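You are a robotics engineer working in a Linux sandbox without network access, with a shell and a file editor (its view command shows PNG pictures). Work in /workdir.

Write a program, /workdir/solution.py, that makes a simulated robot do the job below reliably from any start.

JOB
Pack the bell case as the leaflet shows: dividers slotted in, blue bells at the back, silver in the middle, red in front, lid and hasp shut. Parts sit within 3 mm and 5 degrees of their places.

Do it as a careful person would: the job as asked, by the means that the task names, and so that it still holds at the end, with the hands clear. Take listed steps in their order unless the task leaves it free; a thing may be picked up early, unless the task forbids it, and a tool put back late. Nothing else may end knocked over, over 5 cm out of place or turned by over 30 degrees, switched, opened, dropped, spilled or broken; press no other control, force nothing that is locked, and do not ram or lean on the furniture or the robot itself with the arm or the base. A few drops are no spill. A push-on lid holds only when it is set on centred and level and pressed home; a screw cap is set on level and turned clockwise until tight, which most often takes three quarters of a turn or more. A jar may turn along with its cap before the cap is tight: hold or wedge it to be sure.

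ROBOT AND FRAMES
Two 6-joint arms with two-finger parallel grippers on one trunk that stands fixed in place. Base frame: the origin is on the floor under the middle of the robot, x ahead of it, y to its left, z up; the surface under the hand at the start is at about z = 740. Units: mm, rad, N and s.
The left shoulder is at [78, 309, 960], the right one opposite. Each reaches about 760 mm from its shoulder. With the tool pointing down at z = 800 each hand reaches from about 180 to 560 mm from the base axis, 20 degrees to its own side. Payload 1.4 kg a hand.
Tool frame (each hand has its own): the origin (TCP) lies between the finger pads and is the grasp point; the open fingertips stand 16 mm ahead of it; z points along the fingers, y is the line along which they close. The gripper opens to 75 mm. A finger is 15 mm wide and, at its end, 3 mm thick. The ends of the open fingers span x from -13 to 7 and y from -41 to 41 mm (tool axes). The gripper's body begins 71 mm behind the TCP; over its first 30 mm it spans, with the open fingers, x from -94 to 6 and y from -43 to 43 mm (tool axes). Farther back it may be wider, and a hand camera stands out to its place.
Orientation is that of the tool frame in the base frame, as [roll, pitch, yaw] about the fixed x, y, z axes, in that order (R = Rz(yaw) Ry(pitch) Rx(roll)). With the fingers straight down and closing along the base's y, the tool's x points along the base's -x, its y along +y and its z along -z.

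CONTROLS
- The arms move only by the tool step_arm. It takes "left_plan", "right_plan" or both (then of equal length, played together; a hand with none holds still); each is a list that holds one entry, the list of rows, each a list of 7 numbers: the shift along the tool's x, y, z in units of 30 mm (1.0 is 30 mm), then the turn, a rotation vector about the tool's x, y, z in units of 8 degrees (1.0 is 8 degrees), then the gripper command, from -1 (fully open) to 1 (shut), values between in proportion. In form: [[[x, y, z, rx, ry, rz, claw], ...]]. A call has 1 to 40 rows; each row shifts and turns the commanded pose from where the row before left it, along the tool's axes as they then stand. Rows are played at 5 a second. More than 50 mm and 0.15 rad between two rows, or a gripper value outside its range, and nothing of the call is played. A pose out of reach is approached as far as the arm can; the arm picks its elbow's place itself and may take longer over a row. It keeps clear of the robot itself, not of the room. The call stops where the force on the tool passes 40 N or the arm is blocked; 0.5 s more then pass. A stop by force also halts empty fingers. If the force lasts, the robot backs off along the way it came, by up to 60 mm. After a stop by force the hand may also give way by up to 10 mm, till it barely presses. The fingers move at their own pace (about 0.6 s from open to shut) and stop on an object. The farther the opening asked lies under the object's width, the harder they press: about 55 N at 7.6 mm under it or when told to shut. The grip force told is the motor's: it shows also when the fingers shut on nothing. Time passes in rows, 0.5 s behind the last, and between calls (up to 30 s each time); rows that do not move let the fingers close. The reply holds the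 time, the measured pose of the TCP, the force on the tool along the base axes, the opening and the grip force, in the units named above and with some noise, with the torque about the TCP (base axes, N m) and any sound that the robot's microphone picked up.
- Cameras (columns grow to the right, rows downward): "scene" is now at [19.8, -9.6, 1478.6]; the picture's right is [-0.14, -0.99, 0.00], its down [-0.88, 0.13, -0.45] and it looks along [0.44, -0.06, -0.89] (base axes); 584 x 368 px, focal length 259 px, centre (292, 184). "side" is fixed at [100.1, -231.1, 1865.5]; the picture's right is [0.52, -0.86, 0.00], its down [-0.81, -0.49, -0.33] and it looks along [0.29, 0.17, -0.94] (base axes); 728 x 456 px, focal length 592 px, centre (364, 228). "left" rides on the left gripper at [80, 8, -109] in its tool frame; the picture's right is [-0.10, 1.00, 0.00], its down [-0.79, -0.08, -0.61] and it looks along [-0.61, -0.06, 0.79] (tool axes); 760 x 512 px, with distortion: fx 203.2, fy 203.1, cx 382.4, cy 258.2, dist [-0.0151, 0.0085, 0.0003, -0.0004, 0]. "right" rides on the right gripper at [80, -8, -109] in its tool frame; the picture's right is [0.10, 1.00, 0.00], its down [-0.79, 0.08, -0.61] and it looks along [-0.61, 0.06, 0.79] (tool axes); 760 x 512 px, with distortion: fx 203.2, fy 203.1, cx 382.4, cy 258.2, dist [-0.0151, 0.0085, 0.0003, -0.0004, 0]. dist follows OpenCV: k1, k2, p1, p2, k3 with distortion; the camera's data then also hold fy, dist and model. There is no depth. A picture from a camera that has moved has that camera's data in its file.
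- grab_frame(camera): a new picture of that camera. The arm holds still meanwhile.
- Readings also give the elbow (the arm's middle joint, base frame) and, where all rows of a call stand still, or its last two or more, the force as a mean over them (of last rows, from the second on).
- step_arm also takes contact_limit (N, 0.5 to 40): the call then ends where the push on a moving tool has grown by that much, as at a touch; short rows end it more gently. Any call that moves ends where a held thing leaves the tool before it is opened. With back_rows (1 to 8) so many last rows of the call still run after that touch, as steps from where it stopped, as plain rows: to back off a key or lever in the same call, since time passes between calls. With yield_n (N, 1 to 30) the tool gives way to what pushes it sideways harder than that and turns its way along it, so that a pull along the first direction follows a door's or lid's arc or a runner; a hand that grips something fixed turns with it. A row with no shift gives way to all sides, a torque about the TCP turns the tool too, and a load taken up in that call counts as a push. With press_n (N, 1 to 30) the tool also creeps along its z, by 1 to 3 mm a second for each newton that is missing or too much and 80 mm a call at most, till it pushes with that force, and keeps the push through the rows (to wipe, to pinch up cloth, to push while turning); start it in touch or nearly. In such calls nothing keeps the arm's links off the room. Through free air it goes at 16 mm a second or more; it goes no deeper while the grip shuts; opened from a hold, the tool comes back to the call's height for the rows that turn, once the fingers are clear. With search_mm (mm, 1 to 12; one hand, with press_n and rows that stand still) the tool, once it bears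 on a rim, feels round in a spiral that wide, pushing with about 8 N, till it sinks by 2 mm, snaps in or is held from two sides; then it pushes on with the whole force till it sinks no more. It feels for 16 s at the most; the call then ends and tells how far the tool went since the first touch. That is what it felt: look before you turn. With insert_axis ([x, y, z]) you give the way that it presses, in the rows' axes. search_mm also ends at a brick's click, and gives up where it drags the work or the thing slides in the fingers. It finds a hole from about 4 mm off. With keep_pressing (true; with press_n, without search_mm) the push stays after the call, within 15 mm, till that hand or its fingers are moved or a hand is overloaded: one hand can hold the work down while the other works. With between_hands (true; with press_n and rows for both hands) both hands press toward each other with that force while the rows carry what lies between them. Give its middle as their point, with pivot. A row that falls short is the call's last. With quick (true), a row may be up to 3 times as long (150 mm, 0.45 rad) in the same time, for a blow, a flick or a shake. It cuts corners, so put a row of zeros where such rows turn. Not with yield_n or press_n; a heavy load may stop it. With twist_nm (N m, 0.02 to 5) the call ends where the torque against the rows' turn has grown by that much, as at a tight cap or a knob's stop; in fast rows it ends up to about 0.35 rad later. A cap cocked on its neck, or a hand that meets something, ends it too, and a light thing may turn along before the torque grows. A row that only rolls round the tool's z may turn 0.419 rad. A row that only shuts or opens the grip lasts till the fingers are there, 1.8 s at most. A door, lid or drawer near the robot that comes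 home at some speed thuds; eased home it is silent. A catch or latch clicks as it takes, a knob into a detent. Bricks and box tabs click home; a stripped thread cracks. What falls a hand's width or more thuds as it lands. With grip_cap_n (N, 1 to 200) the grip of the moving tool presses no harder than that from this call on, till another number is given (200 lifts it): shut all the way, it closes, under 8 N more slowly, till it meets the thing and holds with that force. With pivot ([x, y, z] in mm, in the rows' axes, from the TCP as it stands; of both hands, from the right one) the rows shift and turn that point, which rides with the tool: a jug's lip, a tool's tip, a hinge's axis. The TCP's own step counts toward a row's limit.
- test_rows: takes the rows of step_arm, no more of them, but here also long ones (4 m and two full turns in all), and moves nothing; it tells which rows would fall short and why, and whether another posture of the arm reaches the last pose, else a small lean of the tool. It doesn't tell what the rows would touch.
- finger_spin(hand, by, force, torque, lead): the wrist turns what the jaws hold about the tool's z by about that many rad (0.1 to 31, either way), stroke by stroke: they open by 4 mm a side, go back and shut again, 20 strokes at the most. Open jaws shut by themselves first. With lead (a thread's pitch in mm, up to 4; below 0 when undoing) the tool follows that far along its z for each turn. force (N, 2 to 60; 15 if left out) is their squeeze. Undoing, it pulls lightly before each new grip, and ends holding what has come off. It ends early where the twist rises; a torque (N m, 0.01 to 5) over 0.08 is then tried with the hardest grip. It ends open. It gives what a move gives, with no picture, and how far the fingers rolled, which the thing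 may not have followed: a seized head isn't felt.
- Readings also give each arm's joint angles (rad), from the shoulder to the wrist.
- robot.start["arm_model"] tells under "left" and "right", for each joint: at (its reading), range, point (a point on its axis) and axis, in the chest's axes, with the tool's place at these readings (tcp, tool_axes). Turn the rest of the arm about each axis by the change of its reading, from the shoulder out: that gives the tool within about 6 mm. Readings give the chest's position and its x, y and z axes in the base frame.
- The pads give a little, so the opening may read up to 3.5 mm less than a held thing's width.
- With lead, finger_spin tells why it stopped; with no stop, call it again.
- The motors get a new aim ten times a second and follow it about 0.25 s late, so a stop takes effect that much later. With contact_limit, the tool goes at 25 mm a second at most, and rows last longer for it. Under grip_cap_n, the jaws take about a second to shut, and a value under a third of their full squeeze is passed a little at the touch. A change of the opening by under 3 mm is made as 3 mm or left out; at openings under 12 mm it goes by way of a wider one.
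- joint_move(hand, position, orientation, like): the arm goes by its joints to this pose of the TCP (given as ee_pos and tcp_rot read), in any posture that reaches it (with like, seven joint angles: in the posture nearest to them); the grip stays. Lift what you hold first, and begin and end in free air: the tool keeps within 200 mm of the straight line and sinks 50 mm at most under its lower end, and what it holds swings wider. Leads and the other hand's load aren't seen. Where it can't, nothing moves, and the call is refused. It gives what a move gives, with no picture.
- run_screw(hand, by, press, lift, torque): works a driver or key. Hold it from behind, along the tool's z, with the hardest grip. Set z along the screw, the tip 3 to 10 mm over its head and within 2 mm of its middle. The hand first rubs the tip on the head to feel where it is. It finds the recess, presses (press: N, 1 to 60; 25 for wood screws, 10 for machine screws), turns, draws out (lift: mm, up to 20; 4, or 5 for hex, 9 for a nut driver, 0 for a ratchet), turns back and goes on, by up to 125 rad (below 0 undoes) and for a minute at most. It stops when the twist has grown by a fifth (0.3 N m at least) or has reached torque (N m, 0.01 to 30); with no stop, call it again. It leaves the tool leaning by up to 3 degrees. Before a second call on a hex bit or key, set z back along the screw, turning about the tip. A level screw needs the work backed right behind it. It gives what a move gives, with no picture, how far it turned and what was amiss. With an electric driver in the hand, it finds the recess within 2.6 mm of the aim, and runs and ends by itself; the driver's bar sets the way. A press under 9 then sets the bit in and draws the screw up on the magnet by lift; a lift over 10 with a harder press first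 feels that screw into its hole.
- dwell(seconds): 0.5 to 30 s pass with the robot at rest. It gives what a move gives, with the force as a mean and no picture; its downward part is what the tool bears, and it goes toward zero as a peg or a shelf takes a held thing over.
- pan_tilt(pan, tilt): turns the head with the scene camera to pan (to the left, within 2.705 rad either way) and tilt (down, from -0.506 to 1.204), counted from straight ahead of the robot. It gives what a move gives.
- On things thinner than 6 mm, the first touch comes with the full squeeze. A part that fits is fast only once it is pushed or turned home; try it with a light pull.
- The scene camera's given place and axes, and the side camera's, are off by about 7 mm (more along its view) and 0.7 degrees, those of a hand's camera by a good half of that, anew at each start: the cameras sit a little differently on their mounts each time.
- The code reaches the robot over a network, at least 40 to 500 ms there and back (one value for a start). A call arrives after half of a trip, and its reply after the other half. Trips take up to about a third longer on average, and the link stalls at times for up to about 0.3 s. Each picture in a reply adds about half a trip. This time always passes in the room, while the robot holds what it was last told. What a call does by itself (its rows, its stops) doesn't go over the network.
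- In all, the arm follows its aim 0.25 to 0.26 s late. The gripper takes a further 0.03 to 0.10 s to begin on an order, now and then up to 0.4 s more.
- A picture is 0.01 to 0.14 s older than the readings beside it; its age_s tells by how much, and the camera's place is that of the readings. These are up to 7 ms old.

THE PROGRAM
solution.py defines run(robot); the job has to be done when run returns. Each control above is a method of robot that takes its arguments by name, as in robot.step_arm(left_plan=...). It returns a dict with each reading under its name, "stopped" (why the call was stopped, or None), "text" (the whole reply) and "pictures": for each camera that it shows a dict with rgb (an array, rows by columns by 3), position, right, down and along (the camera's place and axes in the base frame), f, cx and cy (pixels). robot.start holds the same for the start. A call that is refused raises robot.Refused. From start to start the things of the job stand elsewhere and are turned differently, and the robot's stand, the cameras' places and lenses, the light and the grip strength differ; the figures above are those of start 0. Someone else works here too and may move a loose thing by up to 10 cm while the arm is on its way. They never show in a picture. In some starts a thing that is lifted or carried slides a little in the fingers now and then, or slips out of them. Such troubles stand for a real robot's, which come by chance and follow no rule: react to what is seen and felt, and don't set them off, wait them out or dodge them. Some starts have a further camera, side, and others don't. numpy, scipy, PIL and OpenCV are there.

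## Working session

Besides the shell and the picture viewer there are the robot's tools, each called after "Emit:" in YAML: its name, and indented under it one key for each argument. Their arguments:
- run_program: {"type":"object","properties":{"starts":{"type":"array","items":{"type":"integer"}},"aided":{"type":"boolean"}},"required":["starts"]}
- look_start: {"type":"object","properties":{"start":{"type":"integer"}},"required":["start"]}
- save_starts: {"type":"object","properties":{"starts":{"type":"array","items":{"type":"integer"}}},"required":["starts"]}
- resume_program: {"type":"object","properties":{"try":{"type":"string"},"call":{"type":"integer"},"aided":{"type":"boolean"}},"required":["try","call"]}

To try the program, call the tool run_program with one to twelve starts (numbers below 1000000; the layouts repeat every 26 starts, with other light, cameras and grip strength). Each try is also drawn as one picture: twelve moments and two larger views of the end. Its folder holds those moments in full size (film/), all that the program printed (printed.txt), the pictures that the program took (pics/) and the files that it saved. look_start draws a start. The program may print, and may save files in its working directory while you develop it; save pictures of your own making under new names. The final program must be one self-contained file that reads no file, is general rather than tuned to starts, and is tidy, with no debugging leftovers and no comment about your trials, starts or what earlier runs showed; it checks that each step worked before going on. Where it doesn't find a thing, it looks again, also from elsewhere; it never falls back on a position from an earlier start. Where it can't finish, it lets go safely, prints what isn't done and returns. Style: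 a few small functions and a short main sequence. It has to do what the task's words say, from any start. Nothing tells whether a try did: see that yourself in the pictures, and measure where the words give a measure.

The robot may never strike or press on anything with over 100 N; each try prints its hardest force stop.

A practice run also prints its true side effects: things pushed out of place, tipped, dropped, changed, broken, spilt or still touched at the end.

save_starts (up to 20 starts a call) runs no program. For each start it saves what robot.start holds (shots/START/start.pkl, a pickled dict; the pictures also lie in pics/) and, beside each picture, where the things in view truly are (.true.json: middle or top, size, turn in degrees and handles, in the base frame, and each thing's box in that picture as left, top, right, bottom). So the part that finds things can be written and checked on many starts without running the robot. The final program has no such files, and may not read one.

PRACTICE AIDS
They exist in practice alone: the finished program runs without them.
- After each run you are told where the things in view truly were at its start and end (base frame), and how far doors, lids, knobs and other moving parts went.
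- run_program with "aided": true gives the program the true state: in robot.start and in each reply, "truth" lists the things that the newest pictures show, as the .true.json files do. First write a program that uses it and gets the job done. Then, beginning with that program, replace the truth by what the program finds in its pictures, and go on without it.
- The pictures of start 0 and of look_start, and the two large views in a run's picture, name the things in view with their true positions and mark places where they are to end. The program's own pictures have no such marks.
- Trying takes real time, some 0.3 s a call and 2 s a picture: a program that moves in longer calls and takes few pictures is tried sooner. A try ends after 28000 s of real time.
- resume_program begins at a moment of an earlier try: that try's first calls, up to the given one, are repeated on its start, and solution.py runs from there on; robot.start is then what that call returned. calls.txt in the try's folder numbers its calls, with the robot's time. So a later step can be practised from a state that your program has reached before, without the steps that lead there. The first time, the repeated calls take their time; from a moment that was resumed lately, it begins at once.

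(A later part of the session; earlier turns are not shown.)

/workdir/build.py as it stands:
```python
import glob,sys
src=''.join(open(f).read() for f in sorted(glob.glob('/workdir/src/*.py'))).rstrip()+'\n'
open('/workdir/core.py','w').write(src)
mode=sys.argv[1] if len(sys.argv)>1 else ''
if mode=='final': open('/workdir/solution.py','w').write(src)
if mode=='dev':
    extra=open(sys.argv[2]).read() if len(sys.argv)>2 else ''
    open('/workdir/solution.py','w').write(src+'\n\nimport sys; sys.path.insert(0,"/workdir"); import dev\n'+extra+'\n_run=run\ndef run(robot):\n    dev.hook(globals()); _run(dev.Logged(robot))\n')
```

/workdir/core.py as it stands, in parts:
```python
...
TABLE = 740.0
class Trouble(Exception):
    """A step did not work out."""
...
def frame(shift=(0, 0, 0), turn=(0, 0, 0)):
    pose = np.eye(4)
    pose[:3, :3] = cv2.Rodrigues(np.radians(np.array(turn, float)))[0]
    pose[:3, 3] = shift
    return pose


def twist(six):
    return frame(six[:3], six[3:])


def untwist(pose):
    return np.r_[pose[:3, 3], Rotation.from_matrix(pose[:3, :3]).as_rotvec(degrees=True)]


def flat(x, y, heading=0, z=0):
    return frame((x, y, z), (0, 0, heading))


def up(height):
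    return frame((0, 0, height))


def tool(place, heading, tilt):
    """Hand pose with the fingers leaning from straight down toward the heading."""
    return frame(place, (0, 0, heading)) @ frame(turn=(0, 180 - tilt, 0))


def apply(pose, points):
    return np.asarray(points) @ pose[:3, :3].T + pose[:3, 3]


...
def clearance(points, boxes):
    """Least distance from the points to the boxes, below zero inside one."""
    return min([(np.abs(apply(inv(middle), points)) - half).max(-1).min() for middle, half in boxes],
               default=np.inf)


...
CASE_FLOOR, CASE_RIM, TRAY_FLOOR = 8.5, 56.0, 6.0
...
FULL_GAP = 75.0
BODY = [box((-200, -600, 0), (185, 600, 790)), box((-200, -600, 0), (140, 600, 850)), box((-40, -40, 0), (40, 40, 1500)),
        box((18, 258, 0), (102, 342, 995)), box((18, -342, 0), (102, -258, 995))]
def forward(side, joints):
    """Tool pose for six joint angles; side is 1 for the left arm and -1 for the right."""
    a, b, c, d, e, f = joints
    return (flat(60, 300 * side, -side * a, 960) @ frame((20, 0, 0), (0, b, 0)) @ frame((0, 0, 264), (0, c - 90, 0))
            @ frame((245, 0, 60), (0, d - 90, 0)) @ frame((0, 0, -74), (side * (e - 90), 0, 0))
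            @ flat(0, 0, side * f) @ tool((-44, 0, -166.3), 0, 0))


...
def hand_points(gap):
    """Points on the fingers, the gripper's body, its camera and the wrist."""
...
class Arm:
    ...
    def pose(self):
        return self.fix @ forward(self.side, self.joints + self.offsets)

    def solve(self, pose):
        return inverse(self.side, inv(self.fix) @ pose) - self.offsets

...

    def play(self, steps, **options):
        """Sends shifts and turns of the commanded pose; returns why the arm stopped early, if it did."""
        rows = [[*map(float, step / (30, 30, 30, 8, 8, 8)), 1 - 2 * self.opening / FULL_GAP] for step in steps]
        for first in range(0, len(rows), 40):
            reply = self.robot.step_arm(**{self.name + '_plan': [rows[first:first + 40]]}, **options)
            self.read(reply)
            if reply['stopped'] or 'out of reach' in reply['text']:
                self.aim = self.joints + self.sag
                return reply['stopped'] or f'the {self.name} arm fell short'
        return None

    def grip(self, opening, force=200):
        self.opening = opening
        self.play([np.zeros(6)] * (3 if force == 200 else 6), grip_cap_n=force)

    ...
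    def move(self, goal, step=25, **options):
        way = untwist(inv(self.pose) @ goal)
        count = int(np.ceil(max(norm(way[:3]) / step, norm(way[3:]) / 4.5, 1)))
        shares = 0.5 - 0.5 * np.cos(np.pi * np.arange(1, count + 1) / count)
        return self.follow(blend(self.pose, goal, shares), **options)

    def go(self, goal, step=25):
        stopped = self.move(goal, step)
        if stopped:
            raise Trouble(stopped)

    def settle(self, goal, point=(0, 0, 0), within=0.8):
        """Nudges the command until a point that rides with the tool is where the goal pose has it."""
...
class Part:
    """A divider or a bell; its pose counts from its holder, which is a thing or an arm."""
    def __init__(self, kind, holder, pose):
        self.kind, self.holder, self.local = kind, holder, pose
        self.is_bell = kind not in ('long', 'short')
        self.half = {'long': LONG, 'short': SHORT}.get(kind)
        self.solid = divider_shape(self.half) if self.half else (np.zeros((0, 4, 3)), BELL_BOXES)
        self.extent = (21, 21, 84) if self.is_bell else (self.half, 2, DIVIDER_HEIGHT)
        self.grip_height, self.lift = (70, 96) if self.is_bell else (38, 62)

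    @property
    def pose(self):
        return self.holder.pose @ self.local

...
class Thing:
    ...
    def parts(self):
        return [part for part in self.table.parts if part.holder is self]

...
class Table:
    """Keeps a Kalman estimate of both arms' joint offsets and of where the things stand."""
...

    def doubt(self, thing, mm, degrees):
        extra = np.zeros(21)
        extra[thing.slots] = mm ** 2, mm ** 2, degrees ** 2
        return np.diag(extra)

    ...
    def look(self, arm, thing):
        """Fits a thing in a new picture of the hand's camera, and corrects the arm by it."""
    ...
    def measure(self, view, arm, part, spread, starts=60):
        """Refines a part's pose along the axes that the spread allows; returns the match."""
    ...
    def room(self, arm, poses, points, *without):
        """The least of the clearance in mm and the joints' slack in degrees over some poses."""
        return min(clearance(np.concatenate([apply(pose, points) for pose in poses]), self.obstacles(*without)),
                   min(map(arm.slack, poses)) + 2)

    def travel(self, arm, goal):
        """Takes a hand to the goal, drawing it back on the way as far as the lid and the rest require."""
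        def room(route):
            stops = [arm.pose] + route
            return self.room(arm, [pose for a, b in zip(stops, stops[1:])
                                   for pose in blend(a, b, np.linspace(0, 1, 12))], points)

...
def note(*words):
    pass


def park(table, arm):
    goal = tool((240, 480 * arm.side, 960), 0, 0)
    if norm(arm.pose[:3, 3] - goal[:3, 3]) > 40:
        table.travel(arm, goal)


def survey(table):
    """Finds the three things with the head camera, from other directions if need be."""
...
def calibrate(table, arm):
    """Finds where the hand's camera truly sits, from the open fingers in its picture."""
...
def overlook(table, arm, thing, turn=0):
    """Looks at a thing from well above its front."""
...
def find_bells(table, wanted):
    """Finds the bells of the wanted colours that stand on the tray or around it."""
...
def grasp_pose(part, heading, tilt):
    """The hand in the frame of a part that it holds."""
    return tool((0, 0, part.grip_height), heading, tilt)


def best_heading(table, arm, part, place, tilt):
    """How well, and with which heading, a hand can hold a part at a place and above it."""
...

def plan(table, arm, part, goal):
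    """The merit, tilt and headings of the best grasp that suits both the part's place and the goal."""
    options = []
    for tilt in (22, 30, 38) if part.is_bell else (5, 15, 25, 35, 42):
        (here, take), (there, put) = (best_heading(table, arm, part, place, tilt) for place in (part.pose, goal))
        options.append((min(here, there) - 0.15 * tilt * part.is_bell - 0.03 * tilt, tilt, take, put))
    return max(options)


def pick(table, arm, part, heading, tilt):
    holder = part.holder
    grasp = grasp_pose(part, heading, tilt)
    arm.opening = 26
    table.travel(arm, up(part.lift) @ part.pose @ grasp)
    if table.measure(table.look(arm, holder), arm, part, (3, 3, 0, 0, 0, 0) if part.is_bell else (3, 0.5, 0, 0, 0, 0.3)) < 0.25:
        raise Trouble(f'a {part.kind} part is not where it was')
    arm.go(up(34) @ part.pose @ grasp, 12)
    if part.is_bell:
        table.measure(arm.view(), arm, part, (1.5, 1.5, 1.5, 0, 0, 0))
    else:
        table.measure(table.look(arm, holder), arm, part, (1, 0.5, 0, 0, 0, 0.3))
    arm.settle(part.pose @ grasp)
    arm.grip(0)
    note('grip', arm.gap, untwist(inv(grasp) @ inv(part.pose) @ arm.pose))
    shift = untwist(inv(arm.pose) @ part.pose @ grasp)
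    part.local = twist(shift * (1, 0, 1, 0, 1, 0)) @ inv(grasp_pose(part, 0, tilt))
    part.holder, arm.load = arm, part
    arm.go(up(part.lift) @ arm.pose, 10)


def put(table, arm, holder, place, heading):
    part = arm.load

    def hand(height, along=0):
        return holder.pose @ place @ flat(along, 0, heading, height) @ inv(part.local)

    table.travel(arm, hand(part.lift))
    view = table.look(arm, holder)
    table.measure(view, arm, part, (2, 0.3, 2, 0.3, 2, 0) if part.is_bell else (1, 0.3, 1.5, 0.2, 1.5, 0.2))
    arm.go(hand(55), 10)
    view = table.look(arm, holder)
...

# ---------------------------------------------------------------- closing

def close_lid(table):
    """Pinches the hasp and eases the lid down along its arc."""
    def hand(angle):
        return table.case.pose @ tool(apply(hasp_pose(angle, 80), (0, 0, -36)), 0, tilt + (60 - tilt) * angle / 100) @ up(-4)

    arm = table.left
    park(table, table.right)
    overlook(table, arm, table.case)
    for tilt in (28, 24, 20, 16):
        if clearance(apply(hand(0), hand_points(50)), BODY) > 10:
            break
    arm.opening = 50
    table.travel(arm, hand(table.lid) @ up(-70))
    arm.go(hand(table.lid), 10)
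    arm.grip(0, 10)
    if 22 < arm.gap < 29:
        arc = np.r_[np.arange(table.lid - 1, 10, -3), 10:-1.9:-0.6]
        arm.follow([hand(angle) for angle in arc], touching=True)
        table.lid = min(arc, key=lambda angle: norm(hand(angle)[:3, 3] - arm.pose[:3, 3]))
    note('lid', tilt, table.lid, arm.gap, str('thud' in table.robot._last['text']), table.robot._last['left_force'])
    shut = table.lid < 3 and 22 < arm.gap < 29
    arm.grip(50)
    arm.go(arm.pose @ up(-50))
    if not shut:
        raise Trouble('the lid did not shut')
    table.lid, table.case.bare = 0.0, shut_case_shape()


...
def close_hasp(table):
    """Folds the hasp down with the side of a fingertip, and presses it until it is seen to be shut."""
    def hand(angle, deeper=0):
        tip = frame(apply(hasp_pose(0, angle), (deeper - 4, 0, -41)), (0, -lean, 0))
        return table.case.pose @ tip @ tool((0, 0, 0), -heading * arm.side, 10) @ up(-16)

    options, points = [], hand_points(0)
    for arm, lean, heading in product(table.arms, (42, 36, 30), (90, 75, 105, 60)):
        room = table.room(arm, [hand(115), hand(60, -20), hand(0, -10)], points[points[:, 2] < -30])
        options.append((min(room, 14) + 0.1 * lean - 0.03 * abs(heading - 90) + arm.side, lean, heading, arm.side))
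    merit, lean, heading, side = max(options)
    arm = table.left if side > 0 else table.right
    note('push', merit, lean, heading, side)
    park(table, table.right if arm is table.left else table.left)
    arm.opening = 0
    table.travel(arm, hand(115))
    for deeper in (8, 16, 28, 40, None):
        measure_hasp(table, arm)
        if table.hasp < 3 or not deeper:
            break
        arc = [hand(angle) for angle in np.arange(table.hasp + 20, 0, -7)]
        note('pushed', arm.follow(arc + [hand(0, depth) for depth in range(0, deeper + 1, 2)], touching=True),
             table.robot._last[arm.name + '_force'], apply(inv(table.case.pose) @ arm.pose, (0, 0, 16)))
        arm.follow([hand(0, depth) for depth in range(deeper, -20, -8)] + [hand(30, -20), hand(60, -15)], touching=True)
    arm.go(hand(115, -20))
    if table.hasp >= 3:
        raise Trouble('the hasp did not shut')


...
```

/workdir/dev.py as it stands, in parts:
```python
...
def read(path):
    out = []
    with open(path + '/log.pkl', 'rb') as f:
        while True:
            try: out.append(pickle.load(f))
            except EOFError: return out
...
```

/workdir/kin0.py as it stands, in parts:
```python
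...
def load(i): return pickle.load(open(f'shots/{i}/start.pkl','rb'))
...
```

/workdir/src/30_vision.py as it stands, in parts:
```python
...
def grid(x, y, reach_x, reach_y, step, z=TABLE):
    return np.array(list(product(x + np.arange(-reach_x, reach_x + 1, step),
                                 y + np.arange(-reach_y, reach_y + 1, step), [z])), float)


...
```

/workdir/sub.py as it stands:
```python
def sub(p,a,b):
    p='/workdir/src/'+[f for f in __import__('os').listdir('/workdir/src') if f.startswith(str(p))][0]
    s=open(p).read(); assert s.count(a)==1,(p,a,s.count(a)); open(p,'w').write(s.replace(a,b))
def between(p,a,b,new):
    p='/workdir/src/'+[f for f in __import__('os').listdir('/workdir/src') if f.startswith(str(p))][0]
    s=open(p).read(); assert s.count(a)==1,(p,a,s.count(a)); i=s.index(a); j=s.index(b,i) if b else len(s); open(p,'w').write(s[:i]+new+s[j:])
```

```bash
cd /workdir && for s in 21 24 0; do echo == $s; sed -n '/ lid /,$p' runs/018_start$s/notes.txt | cut -c1-200; done
```

```text
== 21
 24 lid 20 -0.20 25.90 False [-2.4  0.4  4.9]
 26 push 13.77 30 90 1
 26 travel left 1 10.20 8.20
== 24
 24 lid 20 -0.80 25.70 False [-3.2  1.6  6.9]
 26 push 9.55 30 90 1
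 26 travel left 1 10.15 8.15
 28 look left case 0.52 [-0.6 -2.7 -3.0 -0.1 -0.2 -0.2] 9.46
 28 hasp 67.72 0.50 [1.2 0.5 0.5] [22.1 16.8 24.3 24.7 48.4 50.4 49.8 44.8]
 29 pushed None [-15.2   4.6  22.8] [-90.7   0.6  27.9]
 31 look left case 0.52 [-0.8 -1.2 -0.2 -0.2 -0.1 -0.0] 2.84
 31 hasp 0.08 0.51 [-0.3 -0.2  0.1] [51.4 51.1 40.6  9.8  9.3  8.6  6.1 15.5]
 32 travel left 1 14.68 12.68
== 0
 20 lid 28 -0.20 25.90 False [-2.5  0.2  5.1]
 22 push 19.20 42 90 1
 22 travel left 1 7.44 5.44
 24 look left case 0.59 [-2.2  0.0 -1.8  0.1 -0.4 -0.0] 8.41
 24 hasp 78.33 0.48 [-0.1  0.2 -0.0] [22.6 23.7 24.0 21.8 47.9 48.3 46.6 46.5]
 25 pushed None [-5.6  0.7  4.1] [-90.7  -2.6  26.7]
 27 look left case 0.52 [-1.3  0.2 -1.2  0.1 -0.3 -0.1] 5.05
 27 hasp 1.18 0.64 [-0.1 -0.0  0.2] [63.6 63.5 63.6 11.9  9.5  9.3 11.4  7.7]
 28 travel left 1 18.11 15
```

```bash
cd /workdir && python3 - <<'E'
import dev
L=dev.read('runs/018_start21')
print([l for l in L[-1][2]['text'].split('\n') if not l.startswith(('right','chest','head'))])
print(len(L[-1][1]['left_plan'][0]))
L=dev.read('runs/018_start24')
for i in (27,29,30): print(i,len(L[i][1]['left_plan'][0]),[l for l in L[i][2]['text'].split('\n') if not l.startswith(('right','chest','head'))])
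E
ls reach.pkl runs/011_start0
```

```text
['clock: 67.7', 'left_ee_pos: [223.4, 119.5, 840.4]', 'left_tcp_rot: [2.693, 0.176, 1.73]', 'left_force: [1.5, -1.9, -0.4]', 'left_wrist_torque: [-0.01, 0.05, 0.05]', 'left_finger_gap: 0.0', 'left_grip_force: 40.7', 'left_joint angles: [1.145, -0.035, 0.0, 2.52, 0.365, 1.958, -0.284]', 'left_elbow: [64.2, 290.2, 1223.9]', "left hand out of reach, approached as far as the arm can: row 18 (row 18: the arm would meet the robot's body; short by 1.0 mm and 0.07 rad)", "left joints allow a turn about the tool's z of: [0.698, -2.618]"]
23
27 23 ['clock: 72.9', 'left_ee_pos: [284.4, 240.3, 853.2]', 'left_tcp_rot: [2.557, 0.115, 1.073]', 'left_force: [1.7, -0.9, 0.8]', 'left_mean force: [1.03, -1.99, -0.23]', 'left_wrist_torque: [-0.01, 0.02, 0.02]', 'left_finger_gap: 0.0', 'left_grip_force: 43.6', 'left_joint angles: [0.298, -0.572, 0.0, 2.896, 0.257, 1.367, -1.676]', 'left_elbow: [-58.1, 336.1, 1182.0]', "left joints allow a turn about the tool's z of: [0.349, -4.189]"]
29 20 ['clock: 78.4', 'left_ee_pos: [309.7, 229.5, 789.5]', 'left_tcp_rot: [2.576, 0.119, 1.079]', 'left_force: [-15.2, 4.6, 22.8]', 'left_mean force: [-15.37, 5.1, 19.33]', 'left_wrist_torque: [0.03, 0.31, 0.02]', 'left_finger_gap: 0.0', 'left_grip_force: 43.7', 'left_joint angles: [0.318, -0.009, 0.0, 2.936, -0.332, 1.379, -1.656]', 'left_elbow: [77.1, 294.0, 1224.1]', "left joints allow a turn about the tool's z of: [0.349, -4.014]"]
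30 8 ['clock: 80.8', 'left_ee_pos: [267.8, 248.0, 826.1]', 'left_tcp_rot: [2.574, 0.124, 1.072]', 'left_force: [1.7, -0.4, -2.2]', 'left_mean force: [-1.09, -0.33, -2.76]', 'left_wrist_torque: [-0.02, 0.01, 0.01]', 'left_finger_gap: 0.0', 'left_grip_force: 43.3', 'left_joint angles: [0.269, -0.56, 0.0, 3.004, 0.159, 1.344, -1.702]', 'left_elbow: [-56.1, 332.0, 1184.1]', "left joints allow a turn about the tool's z of: [0.175, -4.189]"]
runs/011_start0:
calls.txt
film
film.png
log.pkl
notes.txt
pics
printed.txt
reach.pkl
solution.pyls: cannot access 'reach.pkl': No such file or directory
```

View /workdir/runs/018_start24/film.png

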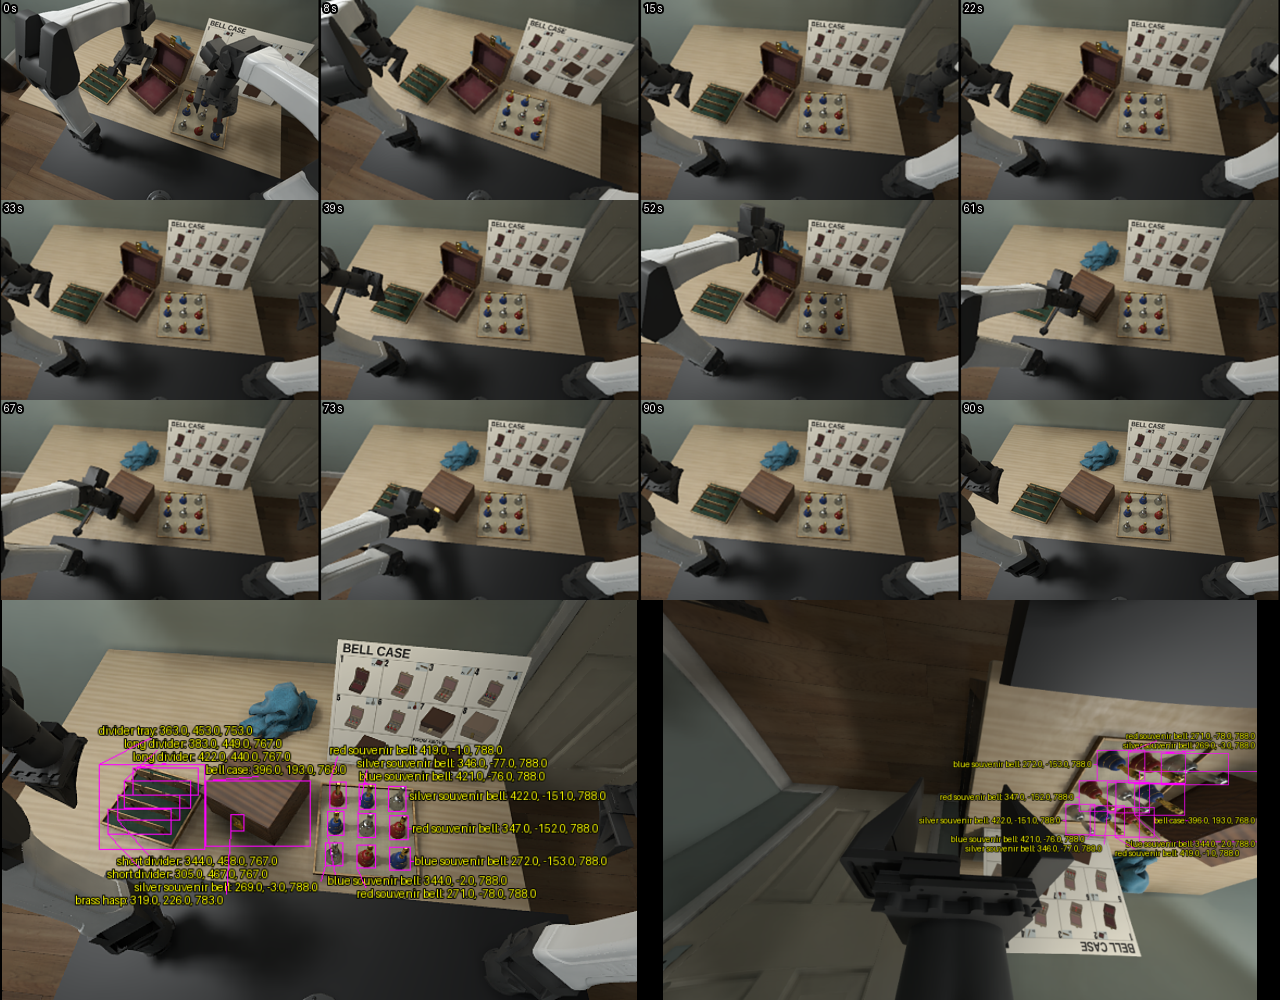

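```bash
cd /workdir && cat > t.py <<'E'
import dev,numpy as np,glob
from core import *
np.set_printoptions(precision=1,suppress=True,linewidth=170)
def P(r,h):
    p=frame(r[h+'_ee_pos']); p[:3,:3]=Rotation.from_euler('xyz',r[h+'_tcp_rot']).as_matrix(); return p
for d in sorted(glob.glob('runs/*')):
    try: L=dev.read(d)
    except Exception: continue
    cmd={h:P(L[0][2],h) for h in ('left','right')}; show=0
    for i,(n,k,r) in enumerate(L):
        if n!='step_arm': continue
        for h in cmd:
            for row in k.get(h+'_plan',[[]])[0]: cmd[h]=cmd[h]@twist(np.array(row[:6])*(30,30,30,8,8,8))
            if h+'_plan' in k:
                o=[l for l in r['text'].split('\n') if 'out of reach' in l]
                if o or show: print(d,i,len(k[h+'_plan'][0]),untwist(inv(cmd[h])@P(r,h)),o and o[0][50:220]); show=3 if o else show-1
            if r['stopped']: cmd[h]=P(r,h)
E
python3 t.py | head -30
```

```text
runs/010_start0 28 4 [ 5.1 -1.6 38.9  0.   0.8  0.2] rm can: row 1 (row 1: the arm would meet the robot's body; short by 12.0 mm and 0.0 rad)
runs/010_start0 30 3 [ 4.3 -2.1 37.8  0.1  0.7 -0.1] []
runs/010_start0 31 5 [11.9  0.2 36.8  0.1  2.9  1.6] []
runs/010_start0 33 9 [-6.4 -3.5 26.4  0.6  0.8  0.6] []
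runs/018_start21 27 23 [-0.6 -0.8 -0.3  1.8  4.3 -9.5] rm can: row 18 (row 18: the arm would meet the robot's body; short by 1.0 mm and 0.07 rad)
```

```bash
cd /workdir && python3 - <<'E'
import pickle,collections,re
D=pickle.load(open('runs/011_start0/reach.pkl','rb'))
c=collections.Counter(re.sub(r'[\d.]+','N',t)[:260] for _,_,t in D)
for k,v in c.most_common(6): print(v,repr(k))
E
```

```text
221 'every row is in reach'
15 "left hand would fall short: row N (row N: the arm would meet the robot's body; short by N mm and N rad; another posture of the arm reaches the last pose)"
14 "left hand would fall short: row N (row N: the arm would meet the robot's body; short by N mm and N rad; no clear posture reaches the last pose from here; it does with the tool turned by [-N, N, -N] rad about the base axes)"
12 "right hand would fall short: row N (row N: the arm would meet the robot's body; short by N mm and N rad; another posture of the arm reaches the last pose)"
9 "right hand would fall short: row N (row N: the arm would meet the robot's body; short by N mm and N rad; no clear posture reaches the last pose from here)"
7 "right hand would fall short: row N (row N: the arm would meet the robot's body; short by N mm and N rad; no clear posture reaches the last pose from here; it does with the tool turned by [-N, N, -N] rad about the base axes)"
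```

```bash
cd /workdir && python3 - <<'E'
from sub import *
between(40,"    def play(self, steps","    def grip(",'''    def rows(self, steps):
        return {self.name + '_plan': [[[*map(float, step / (30, 30, 30, 8, 8, 8)), 1 - 2 * self.opening / FULL_GAP]
                                       for step in steps]]}

    def reaches(self, poses):
        """Whether the robot would let the hand go through these poses."""
        aims = [forward(self.side, joints) for joints in (self.aim, *map(self.solve, poses))]
        steps = [untwist(inv(one) @ other) for one, other in zip(aims, aims[1:])]
        return 'fall short' not in self.robot.test_rows(**self.rows(steps))['text']

    def play(self, steps, **options):
        """Sends shifts and turns of the commanded pose; returns why the arm stopped early, if it did."""
        for first in range(0, len(steps), 40):
            reply = self.robot.step_arm(**self.rows(steps[first:first + 40]), **options)
            self.read(reply)
            if reply['stopped'] or 'out of reach' in reply['text']:
                self.aim = self.joints + self.sag
                return reply['stopped'] or f'the {self.name} arm fell short'
        return None

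''')
sub(50,'''        self.grip_height, self.lift = (70, 96) if self.is_bell else (38, 62)
''','''        self.grip_height, self.lift = (70, 96) if self.is_bell else (38, 62)
        self.tilt = self.packed = None
''')
between(60,"def plan(table","# ---------------------------------------------------------------- closing",'''def plan(table, arm, part, goal):
    """The merit, heading and tilt of the best grasp that suits both the part's place and the goal."""
    options = []
    for tilt in (22, 30, 38) if part.is_bell else (5, 15, 25, 35, 42):
        (here, heading), (there, _) = (best_heading(table, arm, part, place, tilt) for place in (part.pose, goal))
        options.append((min(here, there) - (0.15 if part.is_bell else 0.03) * (tilt - 22), heading, tilt))
    return max(options)


def choose(table, kind, place):
    """The arm, part and grasp for the next move; one that lies amiss in the case goes first."""
    loose = [part for part in table.parts if part.kind == kind and not part.packed]
    loose = [part for part in loose if part.holder is table.case] or loose
    for arm in [table.right, table.left] if loose[0].is_bell else [table.left]:
        (merit, *grasp), part = max(((plan(table, arm, part, table.case.pose @ place), part) for part in loose),
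                                    key=lambda option: option[0])
        note('plan', arm.name, merit, grasp)
        if merit > 5 or not part.is_bell:
            return arm, part, *grasp
    return table.right, part, *plan(table, table.right, part, table.tray.pose @ free_spot(table, part))[1:]


def free_spot(table, bell):
    """A place on the tray from which the left hand can take a bell over."""
    spots = [flat(x, y, 0, z) for x, y, z in grid(0, 0, 75, 75, 37.5, TRAY_FLOOR)
             if all(norm(other.local[:2, 3] - (x, y)) > 50 for other in table.tray.parts() if other is not bell)]
    return max(spots, key=lambda spot: best_heading(table, table.left, bell, table.tray.pose @ spot, 30))


def pick(table, arm, part, heading, tilt):
    holder, grasp = part.holder, grasp_pose(part, heading, tilt)
    park(table, table.other(arm))
    arm.opening = 26
    table.travel(arm, up(part.lift) @ part.pose @ grasp)
    spread = (3, 3, 0, 0, 0, 0) if part.is_bell else (3, 0.5, 0, 0, 0, 0.3)
    if table.measure(table.look(arm, holder), arm, part, spread) < 0.25:
        part.holder = None
        raise Trouble(f'a {part.kind} part is not where it was')
    arm.go(up(34) @ part.pose @ grasp, 12)
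    if part.is_bell:
        table.measure(arm.view(), arm, part, (1.5, 1.5, 1.5, 0, 0, 0))
    else:
        table.measure(table.look(arm, holder), arm, part, (1, 0.5, 0, 0, 0, 0.3))
    arm.settle(part.pose @ grasp)
    arm.grip(0)
    note('grip', arm.gap, untwist(inv(grasp) @ inv(part.pose) @ arm.pose))
    shift = untwist(inv(arm.pose) @ part.pose @ grasp)
    part.local = twist(shift * (1, 0, 1, 0, 1, 0)) @ inv(grasp_pose(part, 0, tilt))
    part.holder, part.tilt, arm.load = arm, tilt, part
    if not arm.holds():
        raise Trouble(f'the fingers missed a {part.kind} part')
    arm.go(up(part.lift) @ arm.pose, 10)


def put(table, arm, place):
    """Sets the held part into its place in the case or, if this arm can't reach that, onto the tray."""
    def hand(height, along=0):
        return holder.pose @ place @ flat(along, 0, heading, height) @ inv(part.local)

    part, holder = arm.load, table.case
    merit, heading = best_heading(table, arm, part, holder.pose @ place, part.tilt)
    if merit < 3 and part.is_bell and arm is table.right:
        holder, place = table.tray, free_spot(table, part)
        merit, heading = best_heading(table, arm, part, holder.pose @ place, part.tilt)
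    table.travel(arm, hand(part.lift))
    view = table.look(arm, holder)
    table.measure(view, arm, part, (2, 0.3, 2, 0.3, 2, 0) if part.is_bell else (1, 0.3, 1.5, 0.2, 1.5, 0.2))
    arm.go(hand(55), 10)
    view = table.look(arm, holder)
    if part.is_bell:
        table.measure(view, arm, part, (1, 0.3, 1, 0.3, 1, 0))
        arm.settle(hand(46), part.local[:3, 3], 2)
        arm.settle(hand(1.2), part.local[:3, 3])
    else:
        arm.settle(hand(49.5), part.local[:3, 3])
        for height, along in ((36, 0), (15, 0), (-3, 0), (-10, 3), (-10, -3), (-20, 6), (-20, -6)):
            stopped = arm.move(hand(height, along), 4, touching=True)
            error = untwist(inv(holder.pose @ place @ flat(0, 0, heading)) @ part.pose)
            note('down', height, stopped, error)
            if error[2] < 1.2:
                break
        arm.move(arm.pose, touching=True)
        if error[2] > 12:
            raise Trouble(f'a {part.kind} divider did not go into its slots')
    note('at', untwist(inv(holder.pose @ place @ flat(0, 0, heading)) @ part.pose))
    part.local, part.holder, arm.load = place, holder, None
    arm.grip(24)
    arm.go(up(part.lift) @ arm.pose, 12)
    spread = (1.5, 1.5, 0, 0, 0, 0) if part.is_bell else (1, 1, 3, 0, 2, 0.5)
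    if table.measure(table.look(arm, holder), arm, part, spread) < 0.25:
        part.holder = None
        raise Trouble(f'a {part.kind} part is not where it was put')
    error = untwist(inv(place) @ part.local)
    note('put', part.kind, error)
    part.packed = holder is table.case and norm(error[:3]) < 2.5
    return part.packed


def pack(table, kind, place):
    for _ in range(4):
        if not any(arm.load for arm in table.arms):
            pick(table, *choose(table, kind, place))
        if put(table, table.left if table.left.load else table.right, place):
            return
    raise Trouble(f'a {kind} part does not sit in its place')


''')
sub(40,'''    def solve(self, pose):''','''    def holds(self):
        return self.load and (7 < self.gap < 15 if self.load.is_bell else 0.7 < self.gap < 4)

    def solve(self, pose):''')
sub(50,'''    def doubt(self''','''    def other(self, arm):
        return self.left if arm is self.right else self.right

    def doubt(self''')
sub(60,'''        if clearance(apply(hand(0), hand_points(50)), BODY) > 10:
            break''','''        if arm.reaches([frame((-8, 0, 0)) @ hand(angle) for angle in (30, -2)]):
            break''')
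between(60,"    options, points = [], hand_points(0)","    arm.opening = 0\n    table.travel(arm, hand(115))",'''    points = hand_points(0)
    for lean, arm in product((42, 36, 30, 24), table.arms):
        poses = [hand(115), hand(60, -15), hand(0, -10)]
        if (table.room(arm, poses, points[points[:, 2] < -30]) > 5
                and arm.reaches([frame((-8, 0, 0)) @ pose for pose in poses])):
            break
    note('push', lean, arm.name)
    park(table, table.other(arm))
''')
sub(60,"tool((0, 0, 0), -heading * arm.side, 10)","tool((0, 0, 0), -90 * arm.side, 10)")
sub(60,"arm.go(hand(115, -20))","arm.go(up(30) @ hand(100))")
sub(60,"range(deeper, -20, -8)] + [hand(30, -20), hand(60, -15)]","range(deeper, -12, -8)] + [hand(30, -15), hand(60, -15)]")
between(60,"def run(robot)",None,'''# ---------------------------------------------------------------- the job

def prepare(table):
    table.parts = [Part(kind, table.rack, flat(x, 0, 90, TRAY_FLOOR))
                   for kind, x in (('long', 60), ('long', 20), ('short', -20), ('short', -60))]
    survey(table)
    calibrate(table, table.right)
    find_bells(table, ['blue', 'silver', 'red'] * 3)
    park(table, table.right)
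    calibrate(table, table.left)
    overlook(table, table.left, table.rack)
    overlook(table, table.left, table.case)


def recover(table):
    """Takes the hands out of the way and finds everything anew."""
    for arm in table.arms:
        if arm.load and not arm.holds():
            arm.load.holder, arm.load = None, None
    lost = [part.kind for part in table.parts if not part.holder]
    table.parts = [part for part in table.parts if part.holder]
    for arm in table.arms:
        if not arm.load:
            arm.grip(max(arm.gap, 26))
        if arm.pose[2, 3] < TABLE + 150:
            arm.go(up(TABLE + 160 - arm.pose[2, 3]) @ arm.pose, 12)
        park(table, arm)
    if table.lid > 90:
        survey(table)
    if lost:
        note('LOST', str(lost))
        if lost[0] in ('long', 'short'):
            overlook(table, table.left, table.rack)
            overlook(table, table.left, table.case)
            park(table, table.left)
            raise Trouble('divider lost')
        find_bells(table, lost + [part.kind for part in table.tray.parts()])


def attempt(table, step, *details):
    for tries_left in (3, 2, 1, 0):
        try:
            return step(table, *details)
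        except Trouble as trouble:
            note('TROUBLE', trouble)
            print(table.robot.n, trouble, [arm.pose[:3, 3].round() for arm in table.arms])
            if not tries_left:
                raise
            recover(table)


def run(robot):
    table = Table(robot)
    for arm in table.arms:
        arm.go(tool((240, 480 * arm.side, 960), 0, 0))
    steps = [('long', flat(x, 0, 90, CASE_FLOOR)) for x in (26.25, -26.25)]
    steps += [('short', flat(0, y, 0, CASE_FLOOR)) for y in (-29.25, 29.25)]
    steps += [(colour, flat(x, y, 0, CASE_FLOOR)) for colour, x in (('blue', 52.5), ('silver', 0), ('red', -52.5))
              for y in (58.5, 0, -58.5)]
    try:
        attempt(table, prepare)
        for kind, place in steps:
            attempt(table, pack, kind, place)
        attempt(table, close_lid)
        attempt(table, close_hasp)
    except Trouble as trouble:
        print('not done:', trouble)
    for arm in table.arms:
        park(table, arm)
''')
E
python3 build.py dev
```

```text
(no output)
```

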